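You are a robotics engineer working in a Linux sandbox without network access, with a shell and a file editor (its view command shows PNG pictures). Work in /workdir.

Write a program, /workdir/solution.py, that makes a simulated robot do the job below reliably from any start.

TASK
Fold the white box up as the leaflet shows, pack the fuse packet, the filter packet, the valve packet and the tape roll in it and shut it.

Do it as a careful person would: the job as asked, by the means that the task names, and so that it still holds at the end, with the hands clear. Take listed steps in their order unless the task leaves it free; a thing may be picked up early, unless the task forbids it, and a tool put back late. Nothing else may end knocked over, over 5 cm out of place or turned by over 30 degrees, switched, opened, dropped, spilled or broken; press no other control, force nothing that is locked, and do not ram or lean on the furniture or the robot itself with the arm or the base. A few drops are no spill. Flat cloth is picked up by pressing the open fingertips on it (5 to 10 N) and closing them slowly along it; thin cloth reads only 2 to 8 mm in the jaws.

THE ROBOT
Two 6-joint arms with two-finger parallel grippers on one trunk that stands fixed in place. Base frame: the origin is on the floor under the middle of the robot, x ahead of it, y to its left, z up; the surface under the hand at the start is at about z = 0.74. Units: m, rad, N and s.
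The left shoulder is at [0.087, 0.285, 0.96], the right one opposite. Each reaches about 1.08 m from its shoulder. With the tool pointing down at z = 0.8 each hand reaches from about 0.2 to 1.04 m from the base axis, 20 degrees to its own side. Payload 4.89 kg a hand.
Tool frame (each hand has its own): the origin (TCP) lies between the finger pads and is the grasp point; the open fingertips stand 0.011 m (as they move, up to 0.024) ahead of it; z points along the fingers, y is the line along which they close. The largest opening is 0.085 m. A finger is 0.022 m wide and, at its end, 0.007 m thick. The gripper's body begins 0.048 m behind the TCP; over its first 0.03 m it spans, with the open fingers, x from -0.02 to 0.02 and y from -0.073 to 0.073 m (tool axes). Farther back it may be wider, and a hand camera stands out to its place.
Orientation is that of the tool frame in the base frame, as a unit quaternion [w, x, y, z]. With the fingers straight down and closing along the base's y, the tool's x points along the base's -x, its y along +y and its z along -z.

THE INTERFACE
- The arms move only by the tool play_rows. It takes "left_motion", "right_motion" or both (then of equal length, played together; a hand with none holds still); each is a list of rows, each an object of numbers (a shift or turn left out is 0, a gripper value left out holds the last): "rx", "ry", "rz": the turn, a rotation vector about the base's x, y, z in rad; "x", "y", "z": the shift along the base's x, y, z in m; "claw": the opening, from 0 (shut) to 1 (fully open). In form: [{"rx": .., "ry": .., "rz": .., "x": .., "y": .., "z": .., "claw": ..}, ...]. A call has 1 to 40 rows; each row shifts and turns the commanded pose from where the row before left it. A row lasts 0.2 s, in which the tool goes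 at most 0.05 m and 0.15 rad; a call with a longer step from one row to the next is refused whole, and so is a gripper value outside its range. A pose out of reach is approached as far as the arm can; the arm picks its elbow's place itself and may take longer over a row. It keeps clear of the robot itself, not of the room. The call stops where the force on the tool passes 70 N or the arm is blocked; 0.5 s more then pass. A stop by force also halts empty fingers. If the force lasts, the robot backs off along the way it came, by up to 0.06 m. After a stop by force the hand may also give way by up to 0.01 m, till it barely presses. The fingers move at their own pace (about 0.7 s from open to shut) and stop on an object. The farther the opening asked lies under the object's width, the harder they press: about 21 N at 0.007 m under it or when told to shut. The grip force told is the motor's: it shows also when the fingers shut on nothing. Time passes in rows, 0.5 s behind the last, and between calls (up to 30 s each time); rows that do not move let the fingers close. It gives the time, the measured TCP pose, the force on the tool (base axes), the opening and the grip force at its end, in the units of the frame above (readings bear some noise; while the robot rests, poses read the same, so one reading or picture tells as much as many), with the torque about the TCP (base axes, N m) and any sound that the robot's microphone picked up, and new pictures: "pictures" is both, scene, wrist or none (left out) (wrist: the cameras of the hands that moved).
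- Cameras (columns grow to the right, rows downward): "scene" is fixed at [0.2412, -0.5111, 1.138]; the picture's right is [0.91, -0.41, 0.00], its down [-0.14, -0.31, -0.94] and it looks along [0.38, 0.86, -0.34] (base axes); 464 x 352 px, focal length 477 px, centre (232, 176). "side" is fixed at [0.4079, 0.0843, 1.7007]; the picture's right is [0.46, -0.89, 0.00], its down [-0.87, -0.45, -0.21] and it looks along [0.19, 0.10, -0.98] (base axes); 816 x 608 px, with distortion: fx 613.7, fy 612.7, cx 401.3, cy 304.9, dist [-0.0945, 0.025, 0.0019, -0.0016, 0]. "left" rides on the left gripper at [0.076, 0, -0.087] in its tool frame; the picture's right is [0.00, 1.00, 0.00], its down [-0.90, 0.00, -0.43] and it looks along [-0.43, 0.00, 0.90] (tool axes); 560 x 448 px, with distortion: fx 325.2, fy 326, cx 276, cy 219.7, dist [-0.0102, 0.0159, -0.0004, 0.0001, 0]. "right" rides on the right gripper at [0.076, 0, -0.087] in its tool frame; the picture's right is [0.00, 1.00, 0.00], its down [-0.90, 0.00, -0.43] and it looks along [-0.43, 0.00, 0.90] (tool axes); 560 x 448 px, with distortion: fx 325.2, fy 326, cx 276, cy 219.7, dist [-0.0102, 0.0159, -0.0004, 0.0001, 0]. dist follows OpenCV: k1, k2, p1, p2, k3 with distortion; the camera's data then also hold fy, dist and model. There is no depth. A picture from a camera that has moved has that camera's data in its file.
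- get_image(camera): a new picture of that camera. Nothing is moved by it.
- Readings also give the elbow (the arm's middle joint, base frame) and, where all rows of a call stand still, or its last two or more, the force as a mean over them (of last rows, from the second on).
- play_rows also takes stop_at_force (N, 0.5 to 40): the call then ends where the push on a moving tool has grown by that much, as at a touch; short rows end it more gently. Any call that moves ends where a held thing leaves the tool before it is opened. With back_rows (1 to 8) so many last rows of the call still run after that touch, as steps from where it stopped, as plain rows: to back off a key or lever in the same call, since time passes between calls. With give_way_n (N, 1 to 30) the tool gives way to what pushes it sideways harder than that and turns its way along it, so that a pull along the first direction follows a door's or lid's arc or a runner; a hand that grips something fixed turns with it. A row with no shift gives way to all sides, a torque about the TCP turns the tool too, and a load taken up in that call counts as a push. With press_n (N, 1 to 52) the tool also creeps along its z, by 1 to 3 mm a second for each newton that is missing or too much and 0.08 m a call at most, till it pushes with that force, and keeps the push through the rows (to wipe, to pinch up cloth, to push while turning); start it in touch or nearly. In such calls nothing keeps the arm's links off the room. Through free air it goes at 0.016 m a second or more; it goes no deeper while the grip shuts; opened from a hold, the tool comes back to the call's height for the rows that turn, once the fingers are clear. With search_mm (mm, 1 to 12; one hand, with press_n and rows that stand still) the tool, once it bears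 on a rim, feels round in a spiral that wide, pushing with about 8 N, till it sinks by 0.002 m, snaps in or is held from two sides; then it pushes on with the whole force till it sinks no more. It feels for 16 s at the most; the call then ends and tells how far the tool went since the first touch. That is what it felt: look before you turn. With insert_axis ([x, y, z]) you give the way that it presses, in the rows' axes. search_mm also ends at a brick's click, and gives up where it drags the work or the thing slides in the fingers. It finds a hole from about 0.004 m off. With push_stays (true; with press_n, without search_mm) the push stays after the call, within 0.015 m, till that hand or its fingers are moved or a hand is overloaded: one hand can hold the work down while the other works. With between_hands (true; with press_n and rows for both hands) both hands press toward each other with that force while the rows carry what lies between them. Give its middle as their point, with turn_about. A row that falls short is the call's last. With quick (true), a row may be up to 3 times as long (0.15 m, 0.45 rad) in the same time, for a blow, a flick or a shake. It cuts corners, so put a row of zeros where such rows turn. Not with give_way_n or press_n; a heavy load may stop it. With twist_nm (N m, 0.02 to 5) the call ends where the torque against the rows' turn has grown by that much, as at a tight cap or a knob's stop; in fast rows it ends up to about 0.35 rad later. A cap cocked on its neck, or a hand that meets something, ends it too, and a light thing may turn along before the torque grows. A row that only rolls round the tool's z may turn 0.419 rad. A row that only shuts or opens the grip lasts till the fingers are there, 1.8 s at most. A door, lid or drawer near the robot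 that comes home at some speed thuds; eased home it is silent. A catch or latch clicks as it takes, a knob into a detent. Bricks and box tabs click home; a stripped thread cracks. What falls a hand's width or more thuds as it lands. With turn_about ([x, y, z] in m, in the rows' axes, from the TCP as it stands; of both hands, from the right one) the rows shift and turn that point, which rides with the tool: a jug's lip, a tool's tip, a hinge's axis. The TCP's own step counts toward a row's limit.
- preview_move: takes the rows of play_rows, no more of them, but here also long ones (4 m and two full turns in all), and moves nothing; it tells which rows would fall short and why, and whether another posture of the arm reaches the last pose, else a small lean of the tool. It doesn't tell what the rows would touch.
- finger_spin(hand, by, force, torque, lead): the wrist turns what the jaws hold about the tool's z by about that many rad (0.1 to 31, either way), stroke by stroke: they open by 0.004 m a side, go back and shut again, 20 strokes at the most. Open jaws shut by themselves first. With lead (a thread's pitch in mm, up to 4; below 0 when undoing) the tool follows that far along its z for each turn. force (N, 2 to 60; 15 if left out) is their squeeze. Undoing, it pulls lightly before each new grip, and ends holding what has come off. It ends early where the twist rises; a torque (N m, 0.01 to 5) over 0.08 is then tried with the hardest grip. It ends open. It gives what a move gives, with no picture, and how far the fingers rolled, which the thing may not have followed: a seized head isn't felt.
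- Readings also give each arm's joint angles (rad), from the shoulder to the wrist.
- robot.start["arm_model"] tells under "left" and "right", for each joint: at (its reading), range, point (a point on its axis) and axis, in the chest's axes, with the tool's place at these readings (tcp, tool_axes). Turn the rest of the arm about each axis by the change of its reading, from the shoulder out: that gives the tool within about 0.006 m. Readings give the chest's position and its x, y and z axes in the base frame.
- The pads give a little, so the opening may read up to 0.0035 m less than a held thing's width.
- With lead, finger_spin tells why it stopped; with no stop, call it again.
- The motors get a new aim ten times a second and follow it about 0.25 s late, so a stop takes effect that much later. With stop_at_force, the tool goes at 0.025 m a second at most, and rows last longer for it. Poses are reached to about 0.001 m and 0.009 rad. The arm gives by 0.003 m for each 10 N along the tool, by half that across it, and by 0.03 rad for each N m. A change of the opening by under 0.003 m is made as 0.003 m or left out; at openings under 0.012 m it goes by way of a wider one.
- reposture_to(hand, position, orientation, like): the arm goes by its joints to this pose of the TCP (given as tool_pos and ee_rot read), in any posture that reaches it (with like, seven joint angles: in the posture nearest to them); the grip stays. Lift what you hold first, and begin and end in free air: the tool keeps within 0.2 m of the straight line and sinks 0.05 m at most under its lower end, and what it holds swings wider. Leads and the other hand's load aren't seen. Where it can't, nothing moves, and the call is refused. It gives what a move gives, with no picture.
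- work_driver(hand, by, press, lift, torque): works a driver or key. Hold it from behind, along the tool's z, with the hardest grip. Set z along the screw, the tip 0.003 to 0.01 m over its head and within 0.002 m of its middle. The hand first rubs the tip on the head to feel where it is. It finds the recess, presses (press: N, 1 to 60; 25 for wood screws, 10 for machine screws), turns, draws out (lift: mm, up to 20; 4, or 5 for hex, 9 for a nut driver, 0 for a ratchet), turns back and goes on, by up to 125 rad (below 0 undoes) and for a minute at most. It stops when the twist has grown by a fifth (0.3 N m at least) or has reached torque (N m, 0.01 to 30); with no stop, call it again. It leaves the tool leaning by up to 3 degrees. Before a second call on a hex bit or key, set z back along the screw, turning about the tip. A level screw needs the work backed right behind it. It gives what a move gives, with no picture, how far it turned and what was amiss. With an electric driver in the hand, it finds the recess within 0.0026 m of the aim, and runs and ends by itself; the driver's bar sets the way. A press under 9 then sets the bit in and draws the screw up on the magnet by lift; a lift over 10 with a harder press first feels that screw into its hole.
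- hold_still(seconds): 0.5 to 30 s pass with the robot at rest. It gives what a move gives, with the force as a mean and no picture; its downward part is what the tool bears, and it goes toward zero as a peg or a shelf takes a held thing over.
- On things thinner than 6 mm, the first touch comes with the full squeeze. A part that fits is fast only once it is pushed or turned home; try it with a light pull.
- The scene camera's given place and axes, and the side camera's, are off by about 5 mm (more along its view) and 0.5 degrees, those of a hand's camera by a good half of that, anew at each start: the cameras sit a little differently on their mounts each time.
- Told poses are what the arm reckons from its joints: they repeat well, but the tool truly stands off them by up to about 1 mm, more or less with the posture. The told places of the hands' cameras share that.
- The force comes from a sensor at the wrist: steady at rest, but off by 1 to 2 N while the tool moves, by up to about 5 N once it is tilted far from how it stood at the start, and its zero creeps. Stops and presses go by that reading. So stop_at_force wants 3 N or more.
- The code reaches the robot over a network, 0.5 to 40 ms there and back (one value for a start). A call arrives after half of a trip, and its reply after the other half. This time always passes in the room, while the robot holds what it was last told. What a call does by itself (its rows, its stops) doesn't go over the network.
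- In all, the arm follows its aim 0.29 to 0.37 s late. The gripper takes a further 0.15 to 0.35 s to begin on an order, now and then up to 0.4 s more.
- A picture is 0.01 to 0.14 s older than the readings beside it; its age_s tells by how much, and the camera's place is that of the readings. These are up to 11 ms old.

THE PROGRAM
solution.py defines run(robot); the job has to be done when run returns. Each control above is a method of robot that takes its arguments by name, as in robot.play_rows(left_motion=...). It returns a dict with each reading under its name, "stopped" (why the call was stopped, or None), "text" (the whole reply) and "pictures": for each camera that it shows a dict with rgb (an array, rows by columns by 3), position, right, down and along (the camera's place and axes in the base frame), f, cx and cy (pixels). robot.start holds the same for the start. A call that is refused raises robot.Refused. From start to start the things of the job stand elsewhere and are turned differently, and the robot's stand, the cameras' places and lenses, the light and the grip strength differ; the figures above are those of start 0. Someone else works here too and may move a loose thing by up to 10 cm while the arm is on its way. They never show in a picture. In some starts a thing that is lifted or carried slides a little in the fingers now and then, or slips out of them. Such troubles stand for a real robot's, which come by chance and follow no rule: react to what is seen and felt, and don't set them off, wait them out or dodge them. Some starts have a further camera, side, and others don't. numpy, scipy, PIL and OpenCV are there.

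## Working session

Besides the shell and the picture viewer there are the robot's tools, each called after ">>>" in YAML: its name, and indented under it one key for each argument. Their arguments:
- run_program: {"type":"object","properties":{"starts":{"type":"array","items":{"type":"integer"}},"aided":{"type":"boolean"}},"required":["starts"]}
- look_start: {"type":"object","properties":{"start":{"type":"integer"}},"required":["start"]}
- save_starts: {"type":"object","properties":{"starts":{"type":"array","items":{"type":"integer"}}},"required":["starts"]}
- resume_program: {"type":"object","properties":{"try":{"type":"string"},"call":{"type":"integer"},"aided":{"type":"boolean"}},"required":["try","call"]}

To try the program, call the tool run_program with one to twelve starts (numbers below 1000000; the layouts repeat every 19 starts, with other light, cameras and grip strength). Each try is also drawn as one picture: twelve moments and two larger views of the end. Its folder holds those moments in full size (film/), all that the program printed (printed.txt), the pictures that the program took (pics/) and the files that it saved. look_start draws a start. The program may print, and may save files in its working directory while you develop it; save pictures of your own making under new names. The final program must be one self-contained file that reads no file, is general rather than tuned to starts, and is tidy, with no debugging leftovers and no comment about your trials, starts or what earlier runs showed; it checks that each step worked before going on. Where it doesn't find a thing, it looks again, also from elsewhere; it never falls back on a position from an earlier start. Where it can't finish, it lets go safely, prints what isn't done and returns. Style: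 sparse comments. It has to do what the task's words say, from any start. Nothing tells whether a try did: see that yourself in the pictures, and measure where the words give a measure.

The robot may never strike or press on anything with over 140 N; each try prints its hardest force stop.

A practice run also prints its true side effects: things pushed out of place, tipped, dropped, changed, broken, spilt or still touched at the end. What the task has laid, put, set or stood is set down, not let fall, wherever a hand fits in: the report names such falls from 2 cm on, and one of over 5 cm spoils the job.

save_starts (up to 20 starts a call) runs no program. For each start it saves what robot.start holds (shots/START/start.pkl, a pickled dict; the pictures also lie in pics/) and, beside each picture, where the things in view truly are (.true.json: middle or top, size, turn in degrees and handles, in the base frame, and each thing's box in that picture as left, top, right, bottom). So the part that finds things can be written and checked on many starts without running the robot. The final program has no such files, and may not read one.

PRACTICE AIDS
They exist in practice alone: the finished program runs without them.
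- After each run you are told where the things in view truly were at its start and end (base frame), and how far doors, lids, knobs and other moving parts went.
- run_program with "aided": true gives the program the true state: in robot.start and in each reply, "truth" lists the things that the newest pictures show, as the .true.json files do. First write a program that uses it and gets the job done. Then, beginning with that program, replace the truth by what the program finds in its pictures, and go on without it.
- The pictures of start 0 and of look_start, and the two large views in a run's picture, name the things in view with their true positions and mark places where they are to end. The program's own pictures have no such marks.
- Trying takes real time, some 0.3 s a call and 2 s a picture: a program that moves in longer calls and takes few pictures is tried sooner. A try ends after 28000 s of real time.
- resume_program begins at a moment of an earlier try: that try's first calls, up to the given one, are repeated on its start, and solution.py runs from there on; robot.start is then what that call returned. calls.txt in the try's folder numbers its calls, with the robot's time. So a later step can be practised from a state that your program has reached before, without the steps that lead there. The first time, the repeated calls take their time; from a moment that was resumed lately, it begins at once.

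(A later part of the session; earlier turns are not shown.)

```bash
cd /workdir && ls && wc -l src/*
```

```text
dev.py
e1.py
e10.py
e11.py
e12.py
e13.py
e14.py
e15.py
e16.py
e17.py
e2.py
e3.py
e4.py
e5.py
e6.py
e7.py
e8.py
e9.py
mk.sh
mont.py
pics
pr.sh
runs
shots
solution.py
src
start0
t1.py
t2.py
t3.py
t4.py
t5.py
top.py
v
vt.py
xlib.py
   41 src/p0_head.py
  298 src/p1_see.py
  101 src/p2_things.py
  220 src/p3_arms.py
  660 total
```

```bash
cd /workdir && cat src/p0_head.py src/p1_see.py
```

```text
"""Fold the flat white box, pack the three packets and the tape roll in it, and shut it.

Lengths are in mm, angles in degrees.  The box's own axes start at the middle of its
floor: u runs across it (away from the robot), v toward the lid, z up from the table.
"""
import cv2
import numpy as np
from scipy.optimize import least_squares
from scipy.spatial.transform import Rotation

HANDS = ('left', 'right')
TABLE = 740.0
CARD = 3.0
U, V, Z = np.eye(3)


class Trouble(Exception):
    """A step did not go as planned."""


def vec(*values):
    return np.array(values, float)


def cs(angle):
    return np.cos(np.radians(angle)), np.sin(np.radians(angle))


def turn(angle, axis=Z):
    return Rotation.from_rotvec(np.radians(angle) * np.asarray(axis, float))


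def lean(toward, angle, yaw=0):
    """A hand turned by yaw about the vertical, its top then tipped toward a direction."""
    return turn(angle, np.cross(Z, toward)) * turn(yaw)


def fold_angle(angle):
    return (angle + 90) % 180 - 90


# ---------------------------------------------------------------- the blank's shape

def mirrored(outline):
    flipped = [(-u, v) for u, v in outline]
    return flipped[1::-1] + flipped[:1:-1]


def blank_panels():
    """Each panel's parent and its flat outline, anticlockwise, beginning with its crease."""
    panels = {
        'floor': (None, [(-91.5, -81.5), (91.5, -81.5), (91.5, 81.5), (-91.5, 81.5)]),
        'front': ('floor', [(91.5, -81.5), (-91.5, -81.5), (-91.5, -129.7), (91.5, -129.7)]),
        'rim': ('front', [(88.3, -129.7), (-88.3, -129.7), (-88.3, -136.4), (88.3, -136.4)]),
        'inner': ('rim', [(88, -136.4), (-88, -136.4), (-86, -181.7), (86, -181.7)]),
        'back': ('floor', [(-91.5, 81.5), (91.5, 81.5), (91.5, 129.6), (-91.5, 129.6)]),
        'lid': ('back', [(-87, 129.6), (87, 129.6), (87, 282.6), (-87, 282.6)]),
        'flap': ('lid', [(-82.3, 282.6), (82.3, 282.6), (71, 323.4), (-71, 323.4)]),
    }
    paired = {
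        'side': ('floor', [(91.5, 78.3), (91.5, -78.3), (139.3, -78.3), (139.3, 78.3)]),
        'front ear': ('side', [(137.3, -78.3), (94, -78.3), (94, -137.4), (126, -137.4), (137.3, -120)]),
        'back ear': ('side', [(94, 78.3), (137.3, 78.3), (137.3, 117), (126, 134.2), (94, 134.2)]),
        'wing': ('lid', [(87, 278.4), (87, 136.3), (96, 139.2), (105, 146.2), (116, 159.4), (127, 180),
                         (127, 260.4)]),
    }
    for name, (parent, outline) in paired.items():
        for which, shape in (('far ', outline), ('near ', mirrored(outline))):
            panels[which + name] = (which + parent if parent in paired else parent, shape)
    return panels


class Panel:
    def __init__(self, parent, outline, creases):
        self.parent = parent
        corners = np.c_[outline, np.zeros(len(outline))]
        sides = np.roll(corners, -1, 0) - corners
        lengths = np.linalg.norm(sides, axis=1)
        along = sides / lengths[:, None]
        self.pivot, self.axis = corners[0] + Z * CARD / 2, along[0]
        outward = np.cross(along, Z)
        self.normals = np.vstack([outward, Z, -Z])
        self.offsets = np.r_[(outward * corners).sum(1), CARD, 0]
        self.white = np.array([any(np.abs(np.array(crease) @ n[:2] - d).max() < 0.1 for crease in creases)
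                               for n, d in zip(outward, self.offsets)] + [True, True])
        marks = [(corner + way * s + Z * z, way) for corner, way, length in zip(corners, along, lengths)
                 for s in np.arange(3, length - 2, 4.5) for z in (0, CARD)]
        off_tabs = [(p, way) for p, way in marks if not (p[1] < -181 and 31 < abs(p[0]) < 69)]
        self.points, self.tangents = map(np.array, zip(*off_tabs))


def make_panels():
    shapes = blank_panels()
    return {name: Panel(parent, outline,
                        [outline[:2]] + [shape[:2] for above, shape in shapes.values() if above == name])
            for name, (parent, outline) in shapes.items()}


PANELS = make_panels()


class Carton:
    """Where the box is (x, y, yaw) and how far each panel is folded."""

    def __init__(self, state=None):
        self.state = dict(state or dict.fromkeys(['x', 'y', 'yaw', *PANELS], 0.0))

    def __getitem__(self, name):
        return self.state[name]

    def but(self, changes):
        return Carton({**self.state, **changes})

    def world(self, point):
        return vec(self['x'], self['y'], TABLE) + turn(self['yaw']).apply(point)

    def pose(self, point, attitude, *opening):
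        return (self.world(point), turn(self['yaw']) * attitude, *opening)

    def local(self, point):
        return turn(-self['yaw']).apply(point - vec(self['x'], self['y'], TABLE))

    def frames(self):
        frames = {}
        for name, panel in PANELS.items():
            if panel.parent is None:
                frames[name] = turn(self['yaw']).as_matrix(), vec(self['x'], self['y'], TABLE)
            else:
                axes, origin = frames[panel.parent]
                fold = cv2.Rodrigues(panel.axis * np.radians(self[name]))[0]
                frames[name] = axes @ fold, origin + axes @ (panel.pivot - fold @ panel.pivot)
        return frames

    def cast(self, eye, rays):
        """Depth at which each ray meets the box, and whether it meets a white face there."""
        depth, white = np.full(len(rays), np.inf), np.zeros(len(rays), bool)
        for name, (axes, origin) in self.frames().items():
            panel = PANELS[name]
            normals = panel.normals @ axes.T
            slope = rays @ normals.T + 1e-12
            reach = (panel.offsets - normals @ (eye - origin)) / slope
            entry = np.where(slope < 0, reach, -np.inf)
            face, first = entry.argmax(1), entry.max(1)
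            hit = (first > 0) & (first < depth) & (first < np.where(slope > 0, reach, np.inf).min(1))
            depth[hit], white[hit] = first[hit], panel.white[face[hit]]
        return depth, white

    def edges(self, view, names=PANELS):
        """Marks on these panels where the view should show white card end."""
        frames = self.frames()
        owner = np.concatenate([[name] * len(PANELS[name].points) for name in names])
        flat = np.vstack([PANELS[name].points for name in names])
        points = np.vstack([PANELS[name].points @ frames[name][0].T + frames[name][1] for name in names])
        tangents = np.vstack([PANELS[name].tangents @ frames[name][0].T for name in names])
        pixels, depth = view.project(points)
        along = view.project(points + tangents)[0] - pixels
        across = along[:, ::-1] * [1, -1] / (np.linalg.norm(along, axis=1, keepdims=True) + 1e-9)
        keep = view.sees(pixels) & (depth > 30)
        owner, flat, pixels, depth, across = (a[keep] for a in (owner, flat, pixels, depth, across))
        probes = pixels + vec(-1.8, -0.15, 0.15, 1.8)[:, None, None] * across
        met, white = (a.reshape(4, -1) for a in self.cast(view.eye, view.rays(probes.reshape(-1, 2))))
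        keep = ((white[0] == white[1]) & (white[1] != white[2]) & (white[2] == white[3])
                & (np.abs(np.where(white[1], met[1], met[2]) - depth) < 3))
        return owner[keep], flat[keep], pixels[keep], np.where(white[1][:, None], across, -across)[keep]


# ---------------------------------------------------------------- pictures

FINGER = np.array([(x, y, z) for xs, ys, z in (((-15, 15), (37, 56), 15), ((-22, 22), (30, 85), -38),
                                               ((-30, 25), (20, 90), -60)) for x in xs for y in ys], float)


def sample(image, pixels):
    at = np.asarray(pixels, np.float32).reshape(-1, np.shape(pixels)[-2], 2)
    return cv2.remap(image, at[..., 0], at[..., 1], cv2.INTER_LINEAR,
                     borderMode=cv2.BORDER_REPLICATE).reshape(np.shape(pixels)[:-1] + image.shape[2:])


class View:
    """A picture from a wrist camera, taken with open fingers."""

    def __init__(self, hand, picture, tool, mount):
        self.hand = hand
        self.focal, self.centre = vec(picture['f'], picture.get('fy', picture['f'])), vec(picture['cx'], picture['cy'])
        lens = np.array([[self.focal[0], 0, self.centre[0]], [0, self.focal[1], self.centre[1]], [0, 0, 1]])
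        rgb = cv2.undistort(np.ascontiguousarray(picture['rgb']), lens, np.array(picture.get('dist', [0] * 5), float))
        self.colour = np.log(cv2.GaussianBlur(rgb.astype(np.float32), (0, 0), 0.8) + 4)
        self.warmth = np.clip(self.colour[..., 0] - self.colour[..., 2], -0.5, 1.1)
        self.blue = np.exp(self.colour[..., 2])
        self.told = 1000 * vec(*picture['position']), np.array([picture[k] for k in ('right', 'down', 'along')])
        self.mount(mount)
        self.clear = np.zeros(rgb.shape[:2], np.uint8)
        self.clear[6:-24, 6:-6] = 1
        for side in (1, -1):
            outline = self.project(tool[0] + tool[1].apply(FINGER * [1, side, 1]))[0]
            cv2.fillConvexPoly(self.clear, cv2.convexHull(outline.astype(np.int32)), 0)

    def mount(self, error):
        """Correct the told place by a shift and a turn in the camera's own axes."""
        eye, axes = self.told
        self.eye, self.axes = eye + error[:3] @ axes, cv2.Rodrigues(np.radians(error[3:]))[0] @ axes

    def project(self, points):
        seen = (points - self.eye) @ self.axes.T
        return self.centre + self.focal * seen[..., :2] / np.maximum(seen[..., 2:], 1), seen[..., 2]

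    def rays(self, pixels):
        return np.c_[(pixels - self.centre) / self.focal, np.ones(len(pixels))] @ self.axes

    def on_plane(self, pixels, height):
        rays = self.rays(pixels)
        return self.eye + rays * ((TABLE + height - self.eye[2]) / np.minimum(rays[:, 2:], -1e-3))

    def sees(self, pixels):
        at = np.clip(np.round(pixels).astype(int), 0, np.array(self.clear.shape[::-1]) - 1)
        return self.clear[at[..., 1], at[..., 0]] > 0

    def contrast(self, pixels, outward, width):
        """How plainly card gives way to something warmer at these places, from -1 to 1."""
        step = sample(self.warmth, pixels + width * outward) - sample(self.warmth, pixels - width * outward)
        return np.clip(step / 0.25, -1, 1)

    def nearest_edge(self, pixels, outward, reach):
        """The edge is picked by its change of colour, then placed by its change of brightness."""
        offsets = np.arange(-reach - 3, reach + 3.1, 0.5)
        line = pixels[:, None] + offsets[:, None] * outward[:, None]
        aside = outward[:, None, ::-1] * [1, -1]
        warmth, blue = (sum(sample(image, line + k * aside) for k in (-1.5, 0, 1.5)) / 3
                        for image in (self.warmth, self.blue))
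        offsets = offsets[2:-2]
        rise = warmth[:, 4:] - warmth[:, :-4]
        best = (rise * (1 - 0.4 * (offsets / reach) ** 2) * (np.abs(offsets) <= reach)).argmax(1)
        peak = rise[np.arange(len(best)), best]
        near = np.abs(offsets - offsets[best, None]) < 2.6
        change = near * (np.abs(blue[:, 4:] - blue[:, :-4]) / (near * blue[:, 2:-2]).max(1, keepdims=True) + 0.2 * rise)
        weight = np.clip(change - 0.6 * change.max(1, keepdims=True), 0, None) + 1e-9
        found = pixels + outward * (weight @ offsets / weight.sum(1) - 0.4)[:, None]
        return found, (peak > 0.09) & self.sees(found)


# ---------------------------------------------------------------- finding the box

CELL = 4.0
GRID = np.stack(np.meshgrid(np.arange(0, 1100, CELL), np.arange(-520, 760, CELL), [TABLE], indexing='ij'), -1)[:, :, 0]


def table_map(view, image):
    pixels, depth = view.project(GRID)
    return sample(image, pixels), view.sees(pixels) & (depth > 30)


def locate(carton, views, yaws):
    """Coarse search of the whole table for the box's white shape."""
    half = 90
    patch = np.stack(np.meshgrid(*[np.arange(-half, half + 1) * CELL] * 2, [0], indexing='ij'), -1)[:, :, 0]
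    pairs = []
    for view in views:
        warmth, seen = table_map(view, view.warmth)
        split = np.percentile(warmth[seen], 70) - 0.25
        card = np.where(seen, np.clip((split - warmth) / 0.1, -1, 1), 0).astype(np.float32)
        rays = (patch + carton.world(0 * Z) - view.eye).reshape(-1, 3)
        shape = np.isfinite(carton.cast(view.eye, rays)[0]).reshape(patch.shape[:2]).astype(np.float32)
        rim = cv2.dilate(shape, np.ones((9, 9))) - shape
        core = cv2.erode(shape, np.ones((9, 9)))
        pairs.append((np.pad(card, half), shape - 0.8 * core - rim))
    best = (-np.inf,)
    for yaw in yaws:
        spin = cv2.getRotationMatrix2D((half, half), yaw - carton['yaw'], 1)
        score = sum(cv2.matchTemplate(card, cv2.warpAffine(shape, spin, shape.shape), cv2.TM_CCORR)
                    for card, shape in pairs)
        x, y, _ = GRID[np.unravel_index(score.argmax(), score.shape)]
        best = max(best, (score.max(), x, y, yaw))
    return carton.but(dict(zip(('x', 'y', 'yaw'), best[1:])))


def refine(carton, views, free=(), reaches=(8, 4, 2.5), names=PANELS, mounts=None):
    """Fit the box's place, the free folds and, if given, the cameras' mounts to the edges seen."""
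    keys = ['x', 'y', 'yaw', *free]
    hands = list(mounts or ())
    for reach in reaches:
        matches = []
        for view in views:
            owner, flat, pixels, outward = carton.edges(view, names)
            if len(owner):
                found, ok = view.nearest_edge(pixels, outward, reach)
                groups = [(name, ok & (owner == name)) for name in set(owner[ok])]
                matches += [(view, name, flat[k], found[k], outward[k]) for name, k in groups]
        first = np.r_[[carton[k] for k in keys], [e for hand in hands for e in mounts[hand]]]

        def misfit(values):
            errors = dict(zip(hands, values[len(keys):].reshape(-1, 6)))
            for each in views if errors else ():
                each.mount(errors[each.hand])
            frames = carton.but(dict(zip(keys, values))).frames()
            gaps = [((each.project(flat @ frames[name][0].T + frames[name][1])[0] - found) * outward).sum(1)
                    for each, name, flat, found, outward in matches]
            priors = [0.02 * (values - first)[:len(keys)]] + [e / np.repeat([3.0, 0.3], 3) for e in errors.values()]
            return np.concatenate(gaps + priors)

        values = least_squares(misfit, first, loss='cauchy', f_scale=reach / 4, max_nfev=12).x
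        misfit(values)
        carton = carton.but(dict(zip(keys, values)))
        for hand, error in zip(hands, values[len(keys):].reshape(-1, 6)):
            mounts[hand] = error
    return carton


def support(carton, views, names=PANELS, width=2.0):
    """The summed contrast along these panels' edges, and the number of marks on them."""
    total = count = 0
    for view in views:
        _, _, pixels, outward = carton.edges(view, names)
        if len(pixels):
            total, count = total + view.contrast(pixels, outward, width).sum(), count + len(pixels)
    return total, count


def family(name):
    return [name] + [kin for child, panel in PANELS.items() if panel.parent == name for kin in family(child)]


def measure(expected, views, ranges):
    """Find the box again, and the folds named in ranges, each between its two bounds."""
    moved = {kin for name in ranges for kin in family(name)}
    fixed = [name for name in PANELS if name not in moved]
    guesses = expected, locate(expected, views, expected['yaw'] + np.arange(-30, 31, 3))
    carton = max((refine(guess, views, names=fixed) for guess in guesses), key=lambda c: support(c, views, fixed)[0])
    for name, (low, high) in ranges.items():
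        others = {kin for later in ranges if later != name and later in family(name) for kin in family(later)}
        names = [kin for kin in family(name) if kin not in others]

        def score(candidate):
            total, count = support(candidate, views, names)
            return total - 0.2 * count

        carton = max((carton.but({name: angle}) for angle in np.arange(low, high + 1, 2.0)), key=score)
    return refine(carton, views, list(ranges), reaches=(3, 2.5))
```

```bash
cd /workdir && cat src/p2_things.py src/p3_arms.py
```

```text
def white_of(carton, views):
    """The colour of the card in these views, which tells the camera's colour cast."""
    colours = []
    for view in views:
        pixels = np.mgrid[:view.clear.shape[1]:6, :view.clear.shape[0]:6].reshape(2, -1).T.astype(float)
        pixels = pixels[view.sees(pixels)]
        colours.append(sample(view.colour, pixels)[carton.cast(view.eye, view.rays(pixels))[1]])
    colours = np.vstack(colours)
    return np.median(colours - colours[:, 1:2], 0) if len(colours) > 30 else None


def table_edge(carton, views):
    """The x of the table's front edge: walking toward the robot, where the wood ends."""
    xs = GRID[:, 0, 0]
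    ends = []
    for view in views:
        colour, seen = table_map(view, view.colour)
        seen &= ~np.isfinite(carton.cast(view.eye, (GRID - view.eye).reshape(-1, 3))[0]).reshape(seen.shape)
        seen = (cv2.erode(seen.astype(np.uint8), np.ones((5, 5))) > 0) & (np.abs(GRID[..., 1]) < 450)
        tint = np.dstack([colour[..., 0] - colour[..., 1], colour[..., 2] - colour[..., 1], colour[..., 1]])
        wood = np.median(tint[seen & (np.abs(GRID[..., 0] - carton['x'] - 20) < 100)], 0)
        like = np.where((np.abs(tint - wood) < [0.09, 0.17, 0.7]).all(2), 1, -1) * seen
        ends.append(like.sum(1) / (seen.sum(1) + 20))
    woodiness = np.sum(ends, 0) * (xs < carton['x'] + 20)
    return xs[np.cumsum(woodiness).argmin()] + CELL / 2


# ---------------------------------------------------------------- finding the goods

GOODS = {
    'fuse packet': ((55, 35, 17), lambda r, b: (r + 0.5 * b < -0.15) & (b < 0)),
    'filter packet': ((60, 40, 18), lambda r, b: (b - r > 0.2) & (b > 0.08)),
    'valve packet': ((50, 36, 18), lambda r, b: (r + 0.55 * b > 0.3) & (r + b > 0.1)),
    'tape roll': ((44, 44, 17), lambda r, b: (b < -0.56) & (r > 0.28) & (r + b < -0.05)),
}
FAN = np.c_[cs(np.arange(0, 360, 15))]


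class Thing:
    """One of the goods as it lies: size is its length, width and height, yaw that of its length."""

    def __init__(self, name, size, place, yaw):
        self.name, self.size, self.place, self.yaw = name, vec(*size), vec(*place), fold_angle(yaw)
        self.flat = size[2] == min(size)
        self.sure = False

    def corners(self):
        if self.name == 'tape roll':
            rings = np.array([(c, n, k) for c, n in FAN for k in (-1, 1)])
            shape = rings if self.flat else rings[:, [0, 2, 1]]
        else:
            shape = np.array([(i, j, k) for i in (-1, 1) for j in (-1, 1) for k in (-1, 1)])
        return turn(self.yaw).apply(shape * self.size / 2) + vec(*self.place, TABLE + 1.5 + self.size[2] / 2)


def blobs(name, view, white):
    """Outlines of the patches of this thing's colour, and whether each lies wholly in view."""
    colour = view.colour - white
    mask = GOODS[name][1](colour[..., 0] - colour[..., 1], colour[..., 2] - colour[..., 1])
    mask = (mask & (view.colour.max(2) > 3.1) & (view.clear > 0)).astype(np.uint8)
    mask = cv2.morphologyEx(mask, cv2.MORPH_OPEN, np.ones((2, 2)))
    solid = cv2.morphologyEx(mask, cv2.MORPH_OPEN, np.ones((3, 3)))
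    label_width = int(24 * view.focal[0] / (view.eye[2] - TABLE)) | 1
    count, labels = cv2.connectedComponents(cv2.dilate(mask, np.ones((label_width, label_width))))
    border = cv2.erode(view.clear, np.ones((5, 5))) == 0
    for label in np.flatnonzero(np.bincount(labels[solid > 0], minlength=count) > 40):
        patch = (labels == label) & (mask > 0)
        outline = cv2.convexHull(np.argwhere(patch)[:, ::-1].astype(np.int32))[:, 0] - 0.5
        yield outline, not (patch & border).any()


def fit_thing(name, view, outline):
    """The way of lying that best explains the outline, and by how many mm it misses it."""
    spread = view.on_plane(outline, 10)[:, :2]
    place = (spread.min(0) + spread.max(0)) / 2
    a, b, c = GOODS[name][0]
    fits = []
    for size in dict.fromkeys([(a, b, c), (a, c, b), (b, c, a)]):
        def misfit(values):
            pixels, depth = view.project(Thing(name, size, values[:2], values[2]).corners())
            return ((pixels @ FAN.T).max(0) - (outline @ FAN.T).max(0)) * depth.mean() / view.focal[0]

        yaw = min(range(0, 180, 12), key=lambda guess: np.abs(misfit(vec(*place, guess))).sum())
        fit = least_squares(misfit, vec(*place, yaw), loss='soft_l1', max_nfev=15)
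        fits.append((np.abs(fit.fun).mean() + (0 if size[2] == c else 1), Thing(name, size, fit.x[:2], fit.x[2])))
    return min(fits, key=lambda pair: pair[0])


def find_thing(name, views, whites, edge):
    best = (9.0, None)
    for view in views:
        for outline, whole in blobs(name, view, whites[view.hand]):
            spread = view.on_plane(outline, 10)[:, :2]
            x, y = spread.mean(0)
            if edge + 5 < x < 950 and abs(y) < 650 and 25 < np.ptp(spread, axis=0).max() < 120:
                miss, thing = fit_thing(name, view, outline)
                thing.sure = whole and miss < 3.5
                best = min(best, (miss + (0 if whole else 2), thing), key=lambda pair: pair[0])
    return best[1]


# ---------------------------------------------------------------- the arms

DOWN = Rotation.from_matrix(np.diag([-1.0, 1.0, -1.0]))
UPRIGHT = turn(0)
TIP = 24.0
OPEN = 85.0
FINGERTIP = np.array([(x, y, 0) for x in (-11, 11) for y in (-7.5, 7.5)], float)


class Arms:
    """A pose is the place of the shut fingertips, the hand's turn from straight down and maybe an opening."""

    def __init__(self, robot):
        self.robot, self.last = robot, robot.start
        self.height = dict.fromkeys(HANDS, 0.0)
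        self.mounts = {hand: np.zeros(6) for hand in HANDS}
        self.opening = {hand: self.gap(hand) for hand in HANDS}
        self.aim = {hand: self.tool(hand) for hand in HANDS}
        self.clicks = 0

    def tool(self, hand):
        w, x, y, z = self.last[hand + '_ee_rot']
        return 1000 * vec(*self.last[hand + '_tool_pos']), Rotation.from_quat([x, y, z, w])

    def tip(self, hand, tool=None):
        place, rotation = tool or self.tool(hand)
        return place + rotation.apply(TIP * Z) - self.height[hand] * Z

    def pose(self, hand):
        return self.tip(hand, self.aim[hand]), self.aim[hand][1] * DOWN.inv()

    def force(self, hand):
        return vec(*self.last[hand + '_contact_force'])

    def gap(self, hand):
        return 1000 * self.last[hand + '_opening']

    def rows(self, paths, step, swing):
        aim, opening = dict(self.aim), dict(self.opening)
        rows = {hand: [] for hand in paths}
        for index in range(max(map(len, paths.values()))):
            legs = {}
            for hand, path in paths.items():
                point, attitude, *wide = path[min(index, len(path) - 1)]
                rotation = attitude * DOWN
                place = point + self.height[hand] * Z - rotation.apply(TIP * Z)
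                legs[hand] = place - aim[hand][0], (rotation * aim[hand][1].inv()).as_rotvec(), wide
                aim[hand] = place, rotation
            count = int(np.ceil(max(max(np.linalg.norm(shift) / step, np.linalg.norm(spin) / swing, 1e-6,
                                        abs(wide[0] - opening[hand]) / step if wide else 0)
                                    for hand, (shift, spin, wide) in legs.items())))
            for hand, (shift, spin, wide) in legs.items():
                row = dict(zip(('x', 'y', 'z', 'rx', 'ry', 'rz'), (np.r_[shift / 1000, spin] / count).tolist()))
                widths = np.linspace(opening[hand], wide[0], count + 1)[1:] if wide else ()
                rows[hand] += [{**row, 'claw': float(w / OPEN)} for w in widths] or [row] * count
                opening[hand] = wide[0] if wide else opening[hand]
        return rows, aim, opening

    def move(self, paths, step=40, swing=0.14, opening=None, settle=0, may_stop=False, **options):
        """Go through these poses, step mm a row at most.  False if it was stopped and that is allowed."""
        rows, self.aim, self.opening = self.rows(paths, step, swing)
        for hand in paths:
            rows[hand] = rows[hand] + [{'x': 0.0}] * settle
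            if opening is not None:
                rows[hand][0] = {**rows[hand][0], 'claw': float(opening / OPEN)}
                self.opening[hand] = opening
        total = max(map(len, rows.values()))
        for first in range(0, total, 40):
            self.last = self.robot.play_rows(**{hand + '_motion': each[first:first + 40] for hand, each in rows.items()},
                                             **(options if first + 40 >= total or may_stop else {}))
            self.clicks += self.last['text'].count('click')
            reason = self.last['stopped'] or ('out of reach' if 'out of reach' in self.last['text'] else None)
            if reason:
                for hand in HANDS if self.last['stopped'] else paths:
                    self.aim[hand] = self.tool(hand)
                for hand in paths:
                    self.opening[hand] = min(self.gap(hand), OPEN)
                if may_stop:
                    return False
                raise Trouble(reason)
        return True

    def grip(self, hand, opening):
        self.move({hand: [self.pose(hand)]}, opening=opening, may_stop=True)

    def wait(self, seconds):
        self.last = self.robot.hold_still(seconds=seconds)

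    def rise(self, hands, height, **options):
        paths = {}
        for hand in hands:
            point, attitude = self.pose(hand)
            if point[2] < TABLE + height - 1:
                paths[hand] = [(vec(*point[:2], TABLE + height), attitude)]
        if paths:
            self.move(paths, **options)

    def look(self, poses):
        self.move({hand: [pose] for hand, pose in poses.items()}, opening=OPEN, settle=3, pictures='wrist')
        pictures = self.last['pictures']
        return [View(hand, pictures[hand] if hand in pictures else self.robot.get_image(camera=hand)['pictures'][hand],
                     self.tool(hand), self.mounts[hand]) for hand in poses]


# ---------------------------------------------------------------- finger poses, in the box's axes

def reaching(point, attitude, *ways):
    """The pose in which the fingertip's outline reaches just to the point in each of these ways."""
    outline = (attitude * DOWN).apply(FINGERTIP)
    return point - sum(way * (outline @ way).max() for way in ways), attitude


def give(attitude, force):
    """How far the arm yields to this force on the fingertip."""
    axis = attitude.apply(Z)
    along = axis * (axis @ force)
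    return 0.3 * along + 0.55 * (force - along)


class Crease:
    """A panel that lies flat from its hinge outward, and the finger that folds it up with its side."""

    def __init__(self, hinge, outward, length, yaw, away=0 * V):
        self.hinge, self.outward, self.length, self.yaw, self.away = vec(*hinge), outward, length, yaw, away

    def underside(self, angle, radius, gap=0):
        c, n = cs(angle)
        depth = CARD / 2 + gap
        return self.hinge + self.outward * (radius * c + depth * n) + Z * (radius * n - depth * c)

    def finger(self, corner, angle, tilt):
        c, n = cs(tilt)
        sway = np.clip((angle - 35) / 3, 0, 12)
        return corner + 11 * (self.outward * c - Z * n), lean(self.away, sway) * lean(self.outward, tilt, self.yaw)

    def at_edge(self, angle, push, rise=0):
        return self.finger(self.underside(angle, self.length) - self.outward * push + Z * rise, angle, 0)

    def on_face(self, angle, radius, tilt):
        c, n = cs(tilt)
        if angle < 90 - tilt:
            corner = self.underside(angle, self.length) - (self.length - radius) * (self.outward * n + Z * c)
        else:
            corner = self.underside(angle, radius, max(0, 22 * cs(angle + tilt - 180)[1]))
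        return self.finger(vec(*corner[:2], max(corner[2], 22 * n + 1)), angle, tilt)

    def lifting(self, squeeze):
        """A hard push toward the hinge makes the edge stick to the finger, which then follows its arc."""
        shares = (6, 1), (12, 1), (20, 1), (30, 0.9), (40, 0.8), (50, 0.7), (60, 0.6)
        arc = [self.at_edge(a, squeeze * k * cs(a)[0], -0.57 * squeeze * k * cs(a)[1]) for a, k in shares]
        return arc + [self.at_edge(70, 3, -7), self.at_edge(80, 2.5, -10), self.at_edge(90, 2.5, -13)]

    def over(self, angle):
        return self.on_face(angle, self.length - 13 + np.clip(angle - 120, 0, 30) / 10, np.clip((angle - 90) / 3, 0, 20))


def behind_ear(su, sv, side, angle, up=8):
    """The finger against the outside of an ear that is turned in by this angle."""
    c, n = cs(side)
    upward, inward = vec(su * c, 0, n), vec(-su * n, 0, c)
    c, n = cs(angle)
    along, out = c * sv * V + n * inward, n * sv * V - c * inward
    attitude = lean(su * U, 90 - side)
    section = np.vstack([FINGERTIP, FINGERTIP * [8 / 11, 12.5 / 7.5, 0]])
    stand_off = CARD / 2 + ((attitude * DOWN).apply(section) @ -out).max()
    return vec(su * 91.5, sv * 78.3, CARD / 2) + upward * up + along * 36 + out * stand_off, attitude


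def on_inner_wall(front, tilt, up=14):
    c, n = cs(front)
    return vec(0, -81.5 - 55 * c, 1.5 + 55 * n) + lean(-V, tilt).apply(up * Z), lean(-V, tilt)


def front_face(angle, radius):
    c, n = cs(angle)
    return vec(0, -81.5 - radius * c - 1.5 * n, 1.5 + radius * n - 1.5 * c)


def jaws(point, tilt, opening):
    """Open jaws with the outer finger's tip at this point; the tips draw back as they open."""
    attitude = lean(-V, tilt)
    drawn_back = 0.93 * (57 - np.sqrt(57 ** 2 - (opening / 2 - 5) ** 2))
    return point + attitude.apply(vec(0, opening / 2, -drawn_back)), attitude, opening


def jaws_round_wall(front, inner, radius):
    """One finger outside the front wall, the other on the inner wall that rolls over it."""
    outer = front_face(front, radius)
    c, n = cs(180 - front - inner)
    span = on_inner_wall(front, 0, 0)[0] + 31 * vec(0, c, n) + 1.5 * vec(0, -n, c) - outer
    return jaws(outer, np.degrees(np.arctan2(span[2], span[1])), np.linalg.norm(span))


def on_flap(lid, up=20):
    c, n = cs(lid)
    attitude = lean(-V, lid - 28)
    return vec(0, 81.5 + 201.1 * c, 1.5 + 201.1 * n) + attitude.apply(up * Z), attitude


def behind_lid(back, lid, radius, tilt=25):
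    c, n = cs(back)
    return Crease((0, 81.5 + 48.1 * c, 1.5 + 48.1 * n), V, 153, -90).on_face(back + lid, radius, tilt)


def on_lid_hinge(lid, radius, force, slant):
    """The fingertip flat on the lid astride its hinge: it pins the box and sets the lid's angle."""
    attitude = lean(V, 90 - lid, -90)
    c, n = cs(90 + lid)
    point = vec(0, 81.5, 49.6) + radius * vec(0, c, n) + 1.5 * vec(0, n, -c)
    return point - give(attitude, force * lean(V, slant).apply(Z)), attitude


def against_flap(lid, flap):
    c, n = cs(90 + lid)
    hinge = vec(0, 81.5 + 153 * c, 49.6 + 153 * n)
    c, n = cs(90 + lid + flap)
    attitude = lean(-V, 30, 90)
    return hinge + 20 * vec(0, c, n) + 1.5 * vec(0, n, -c) - 11 * vec(0, *cs(30)), attitude
```

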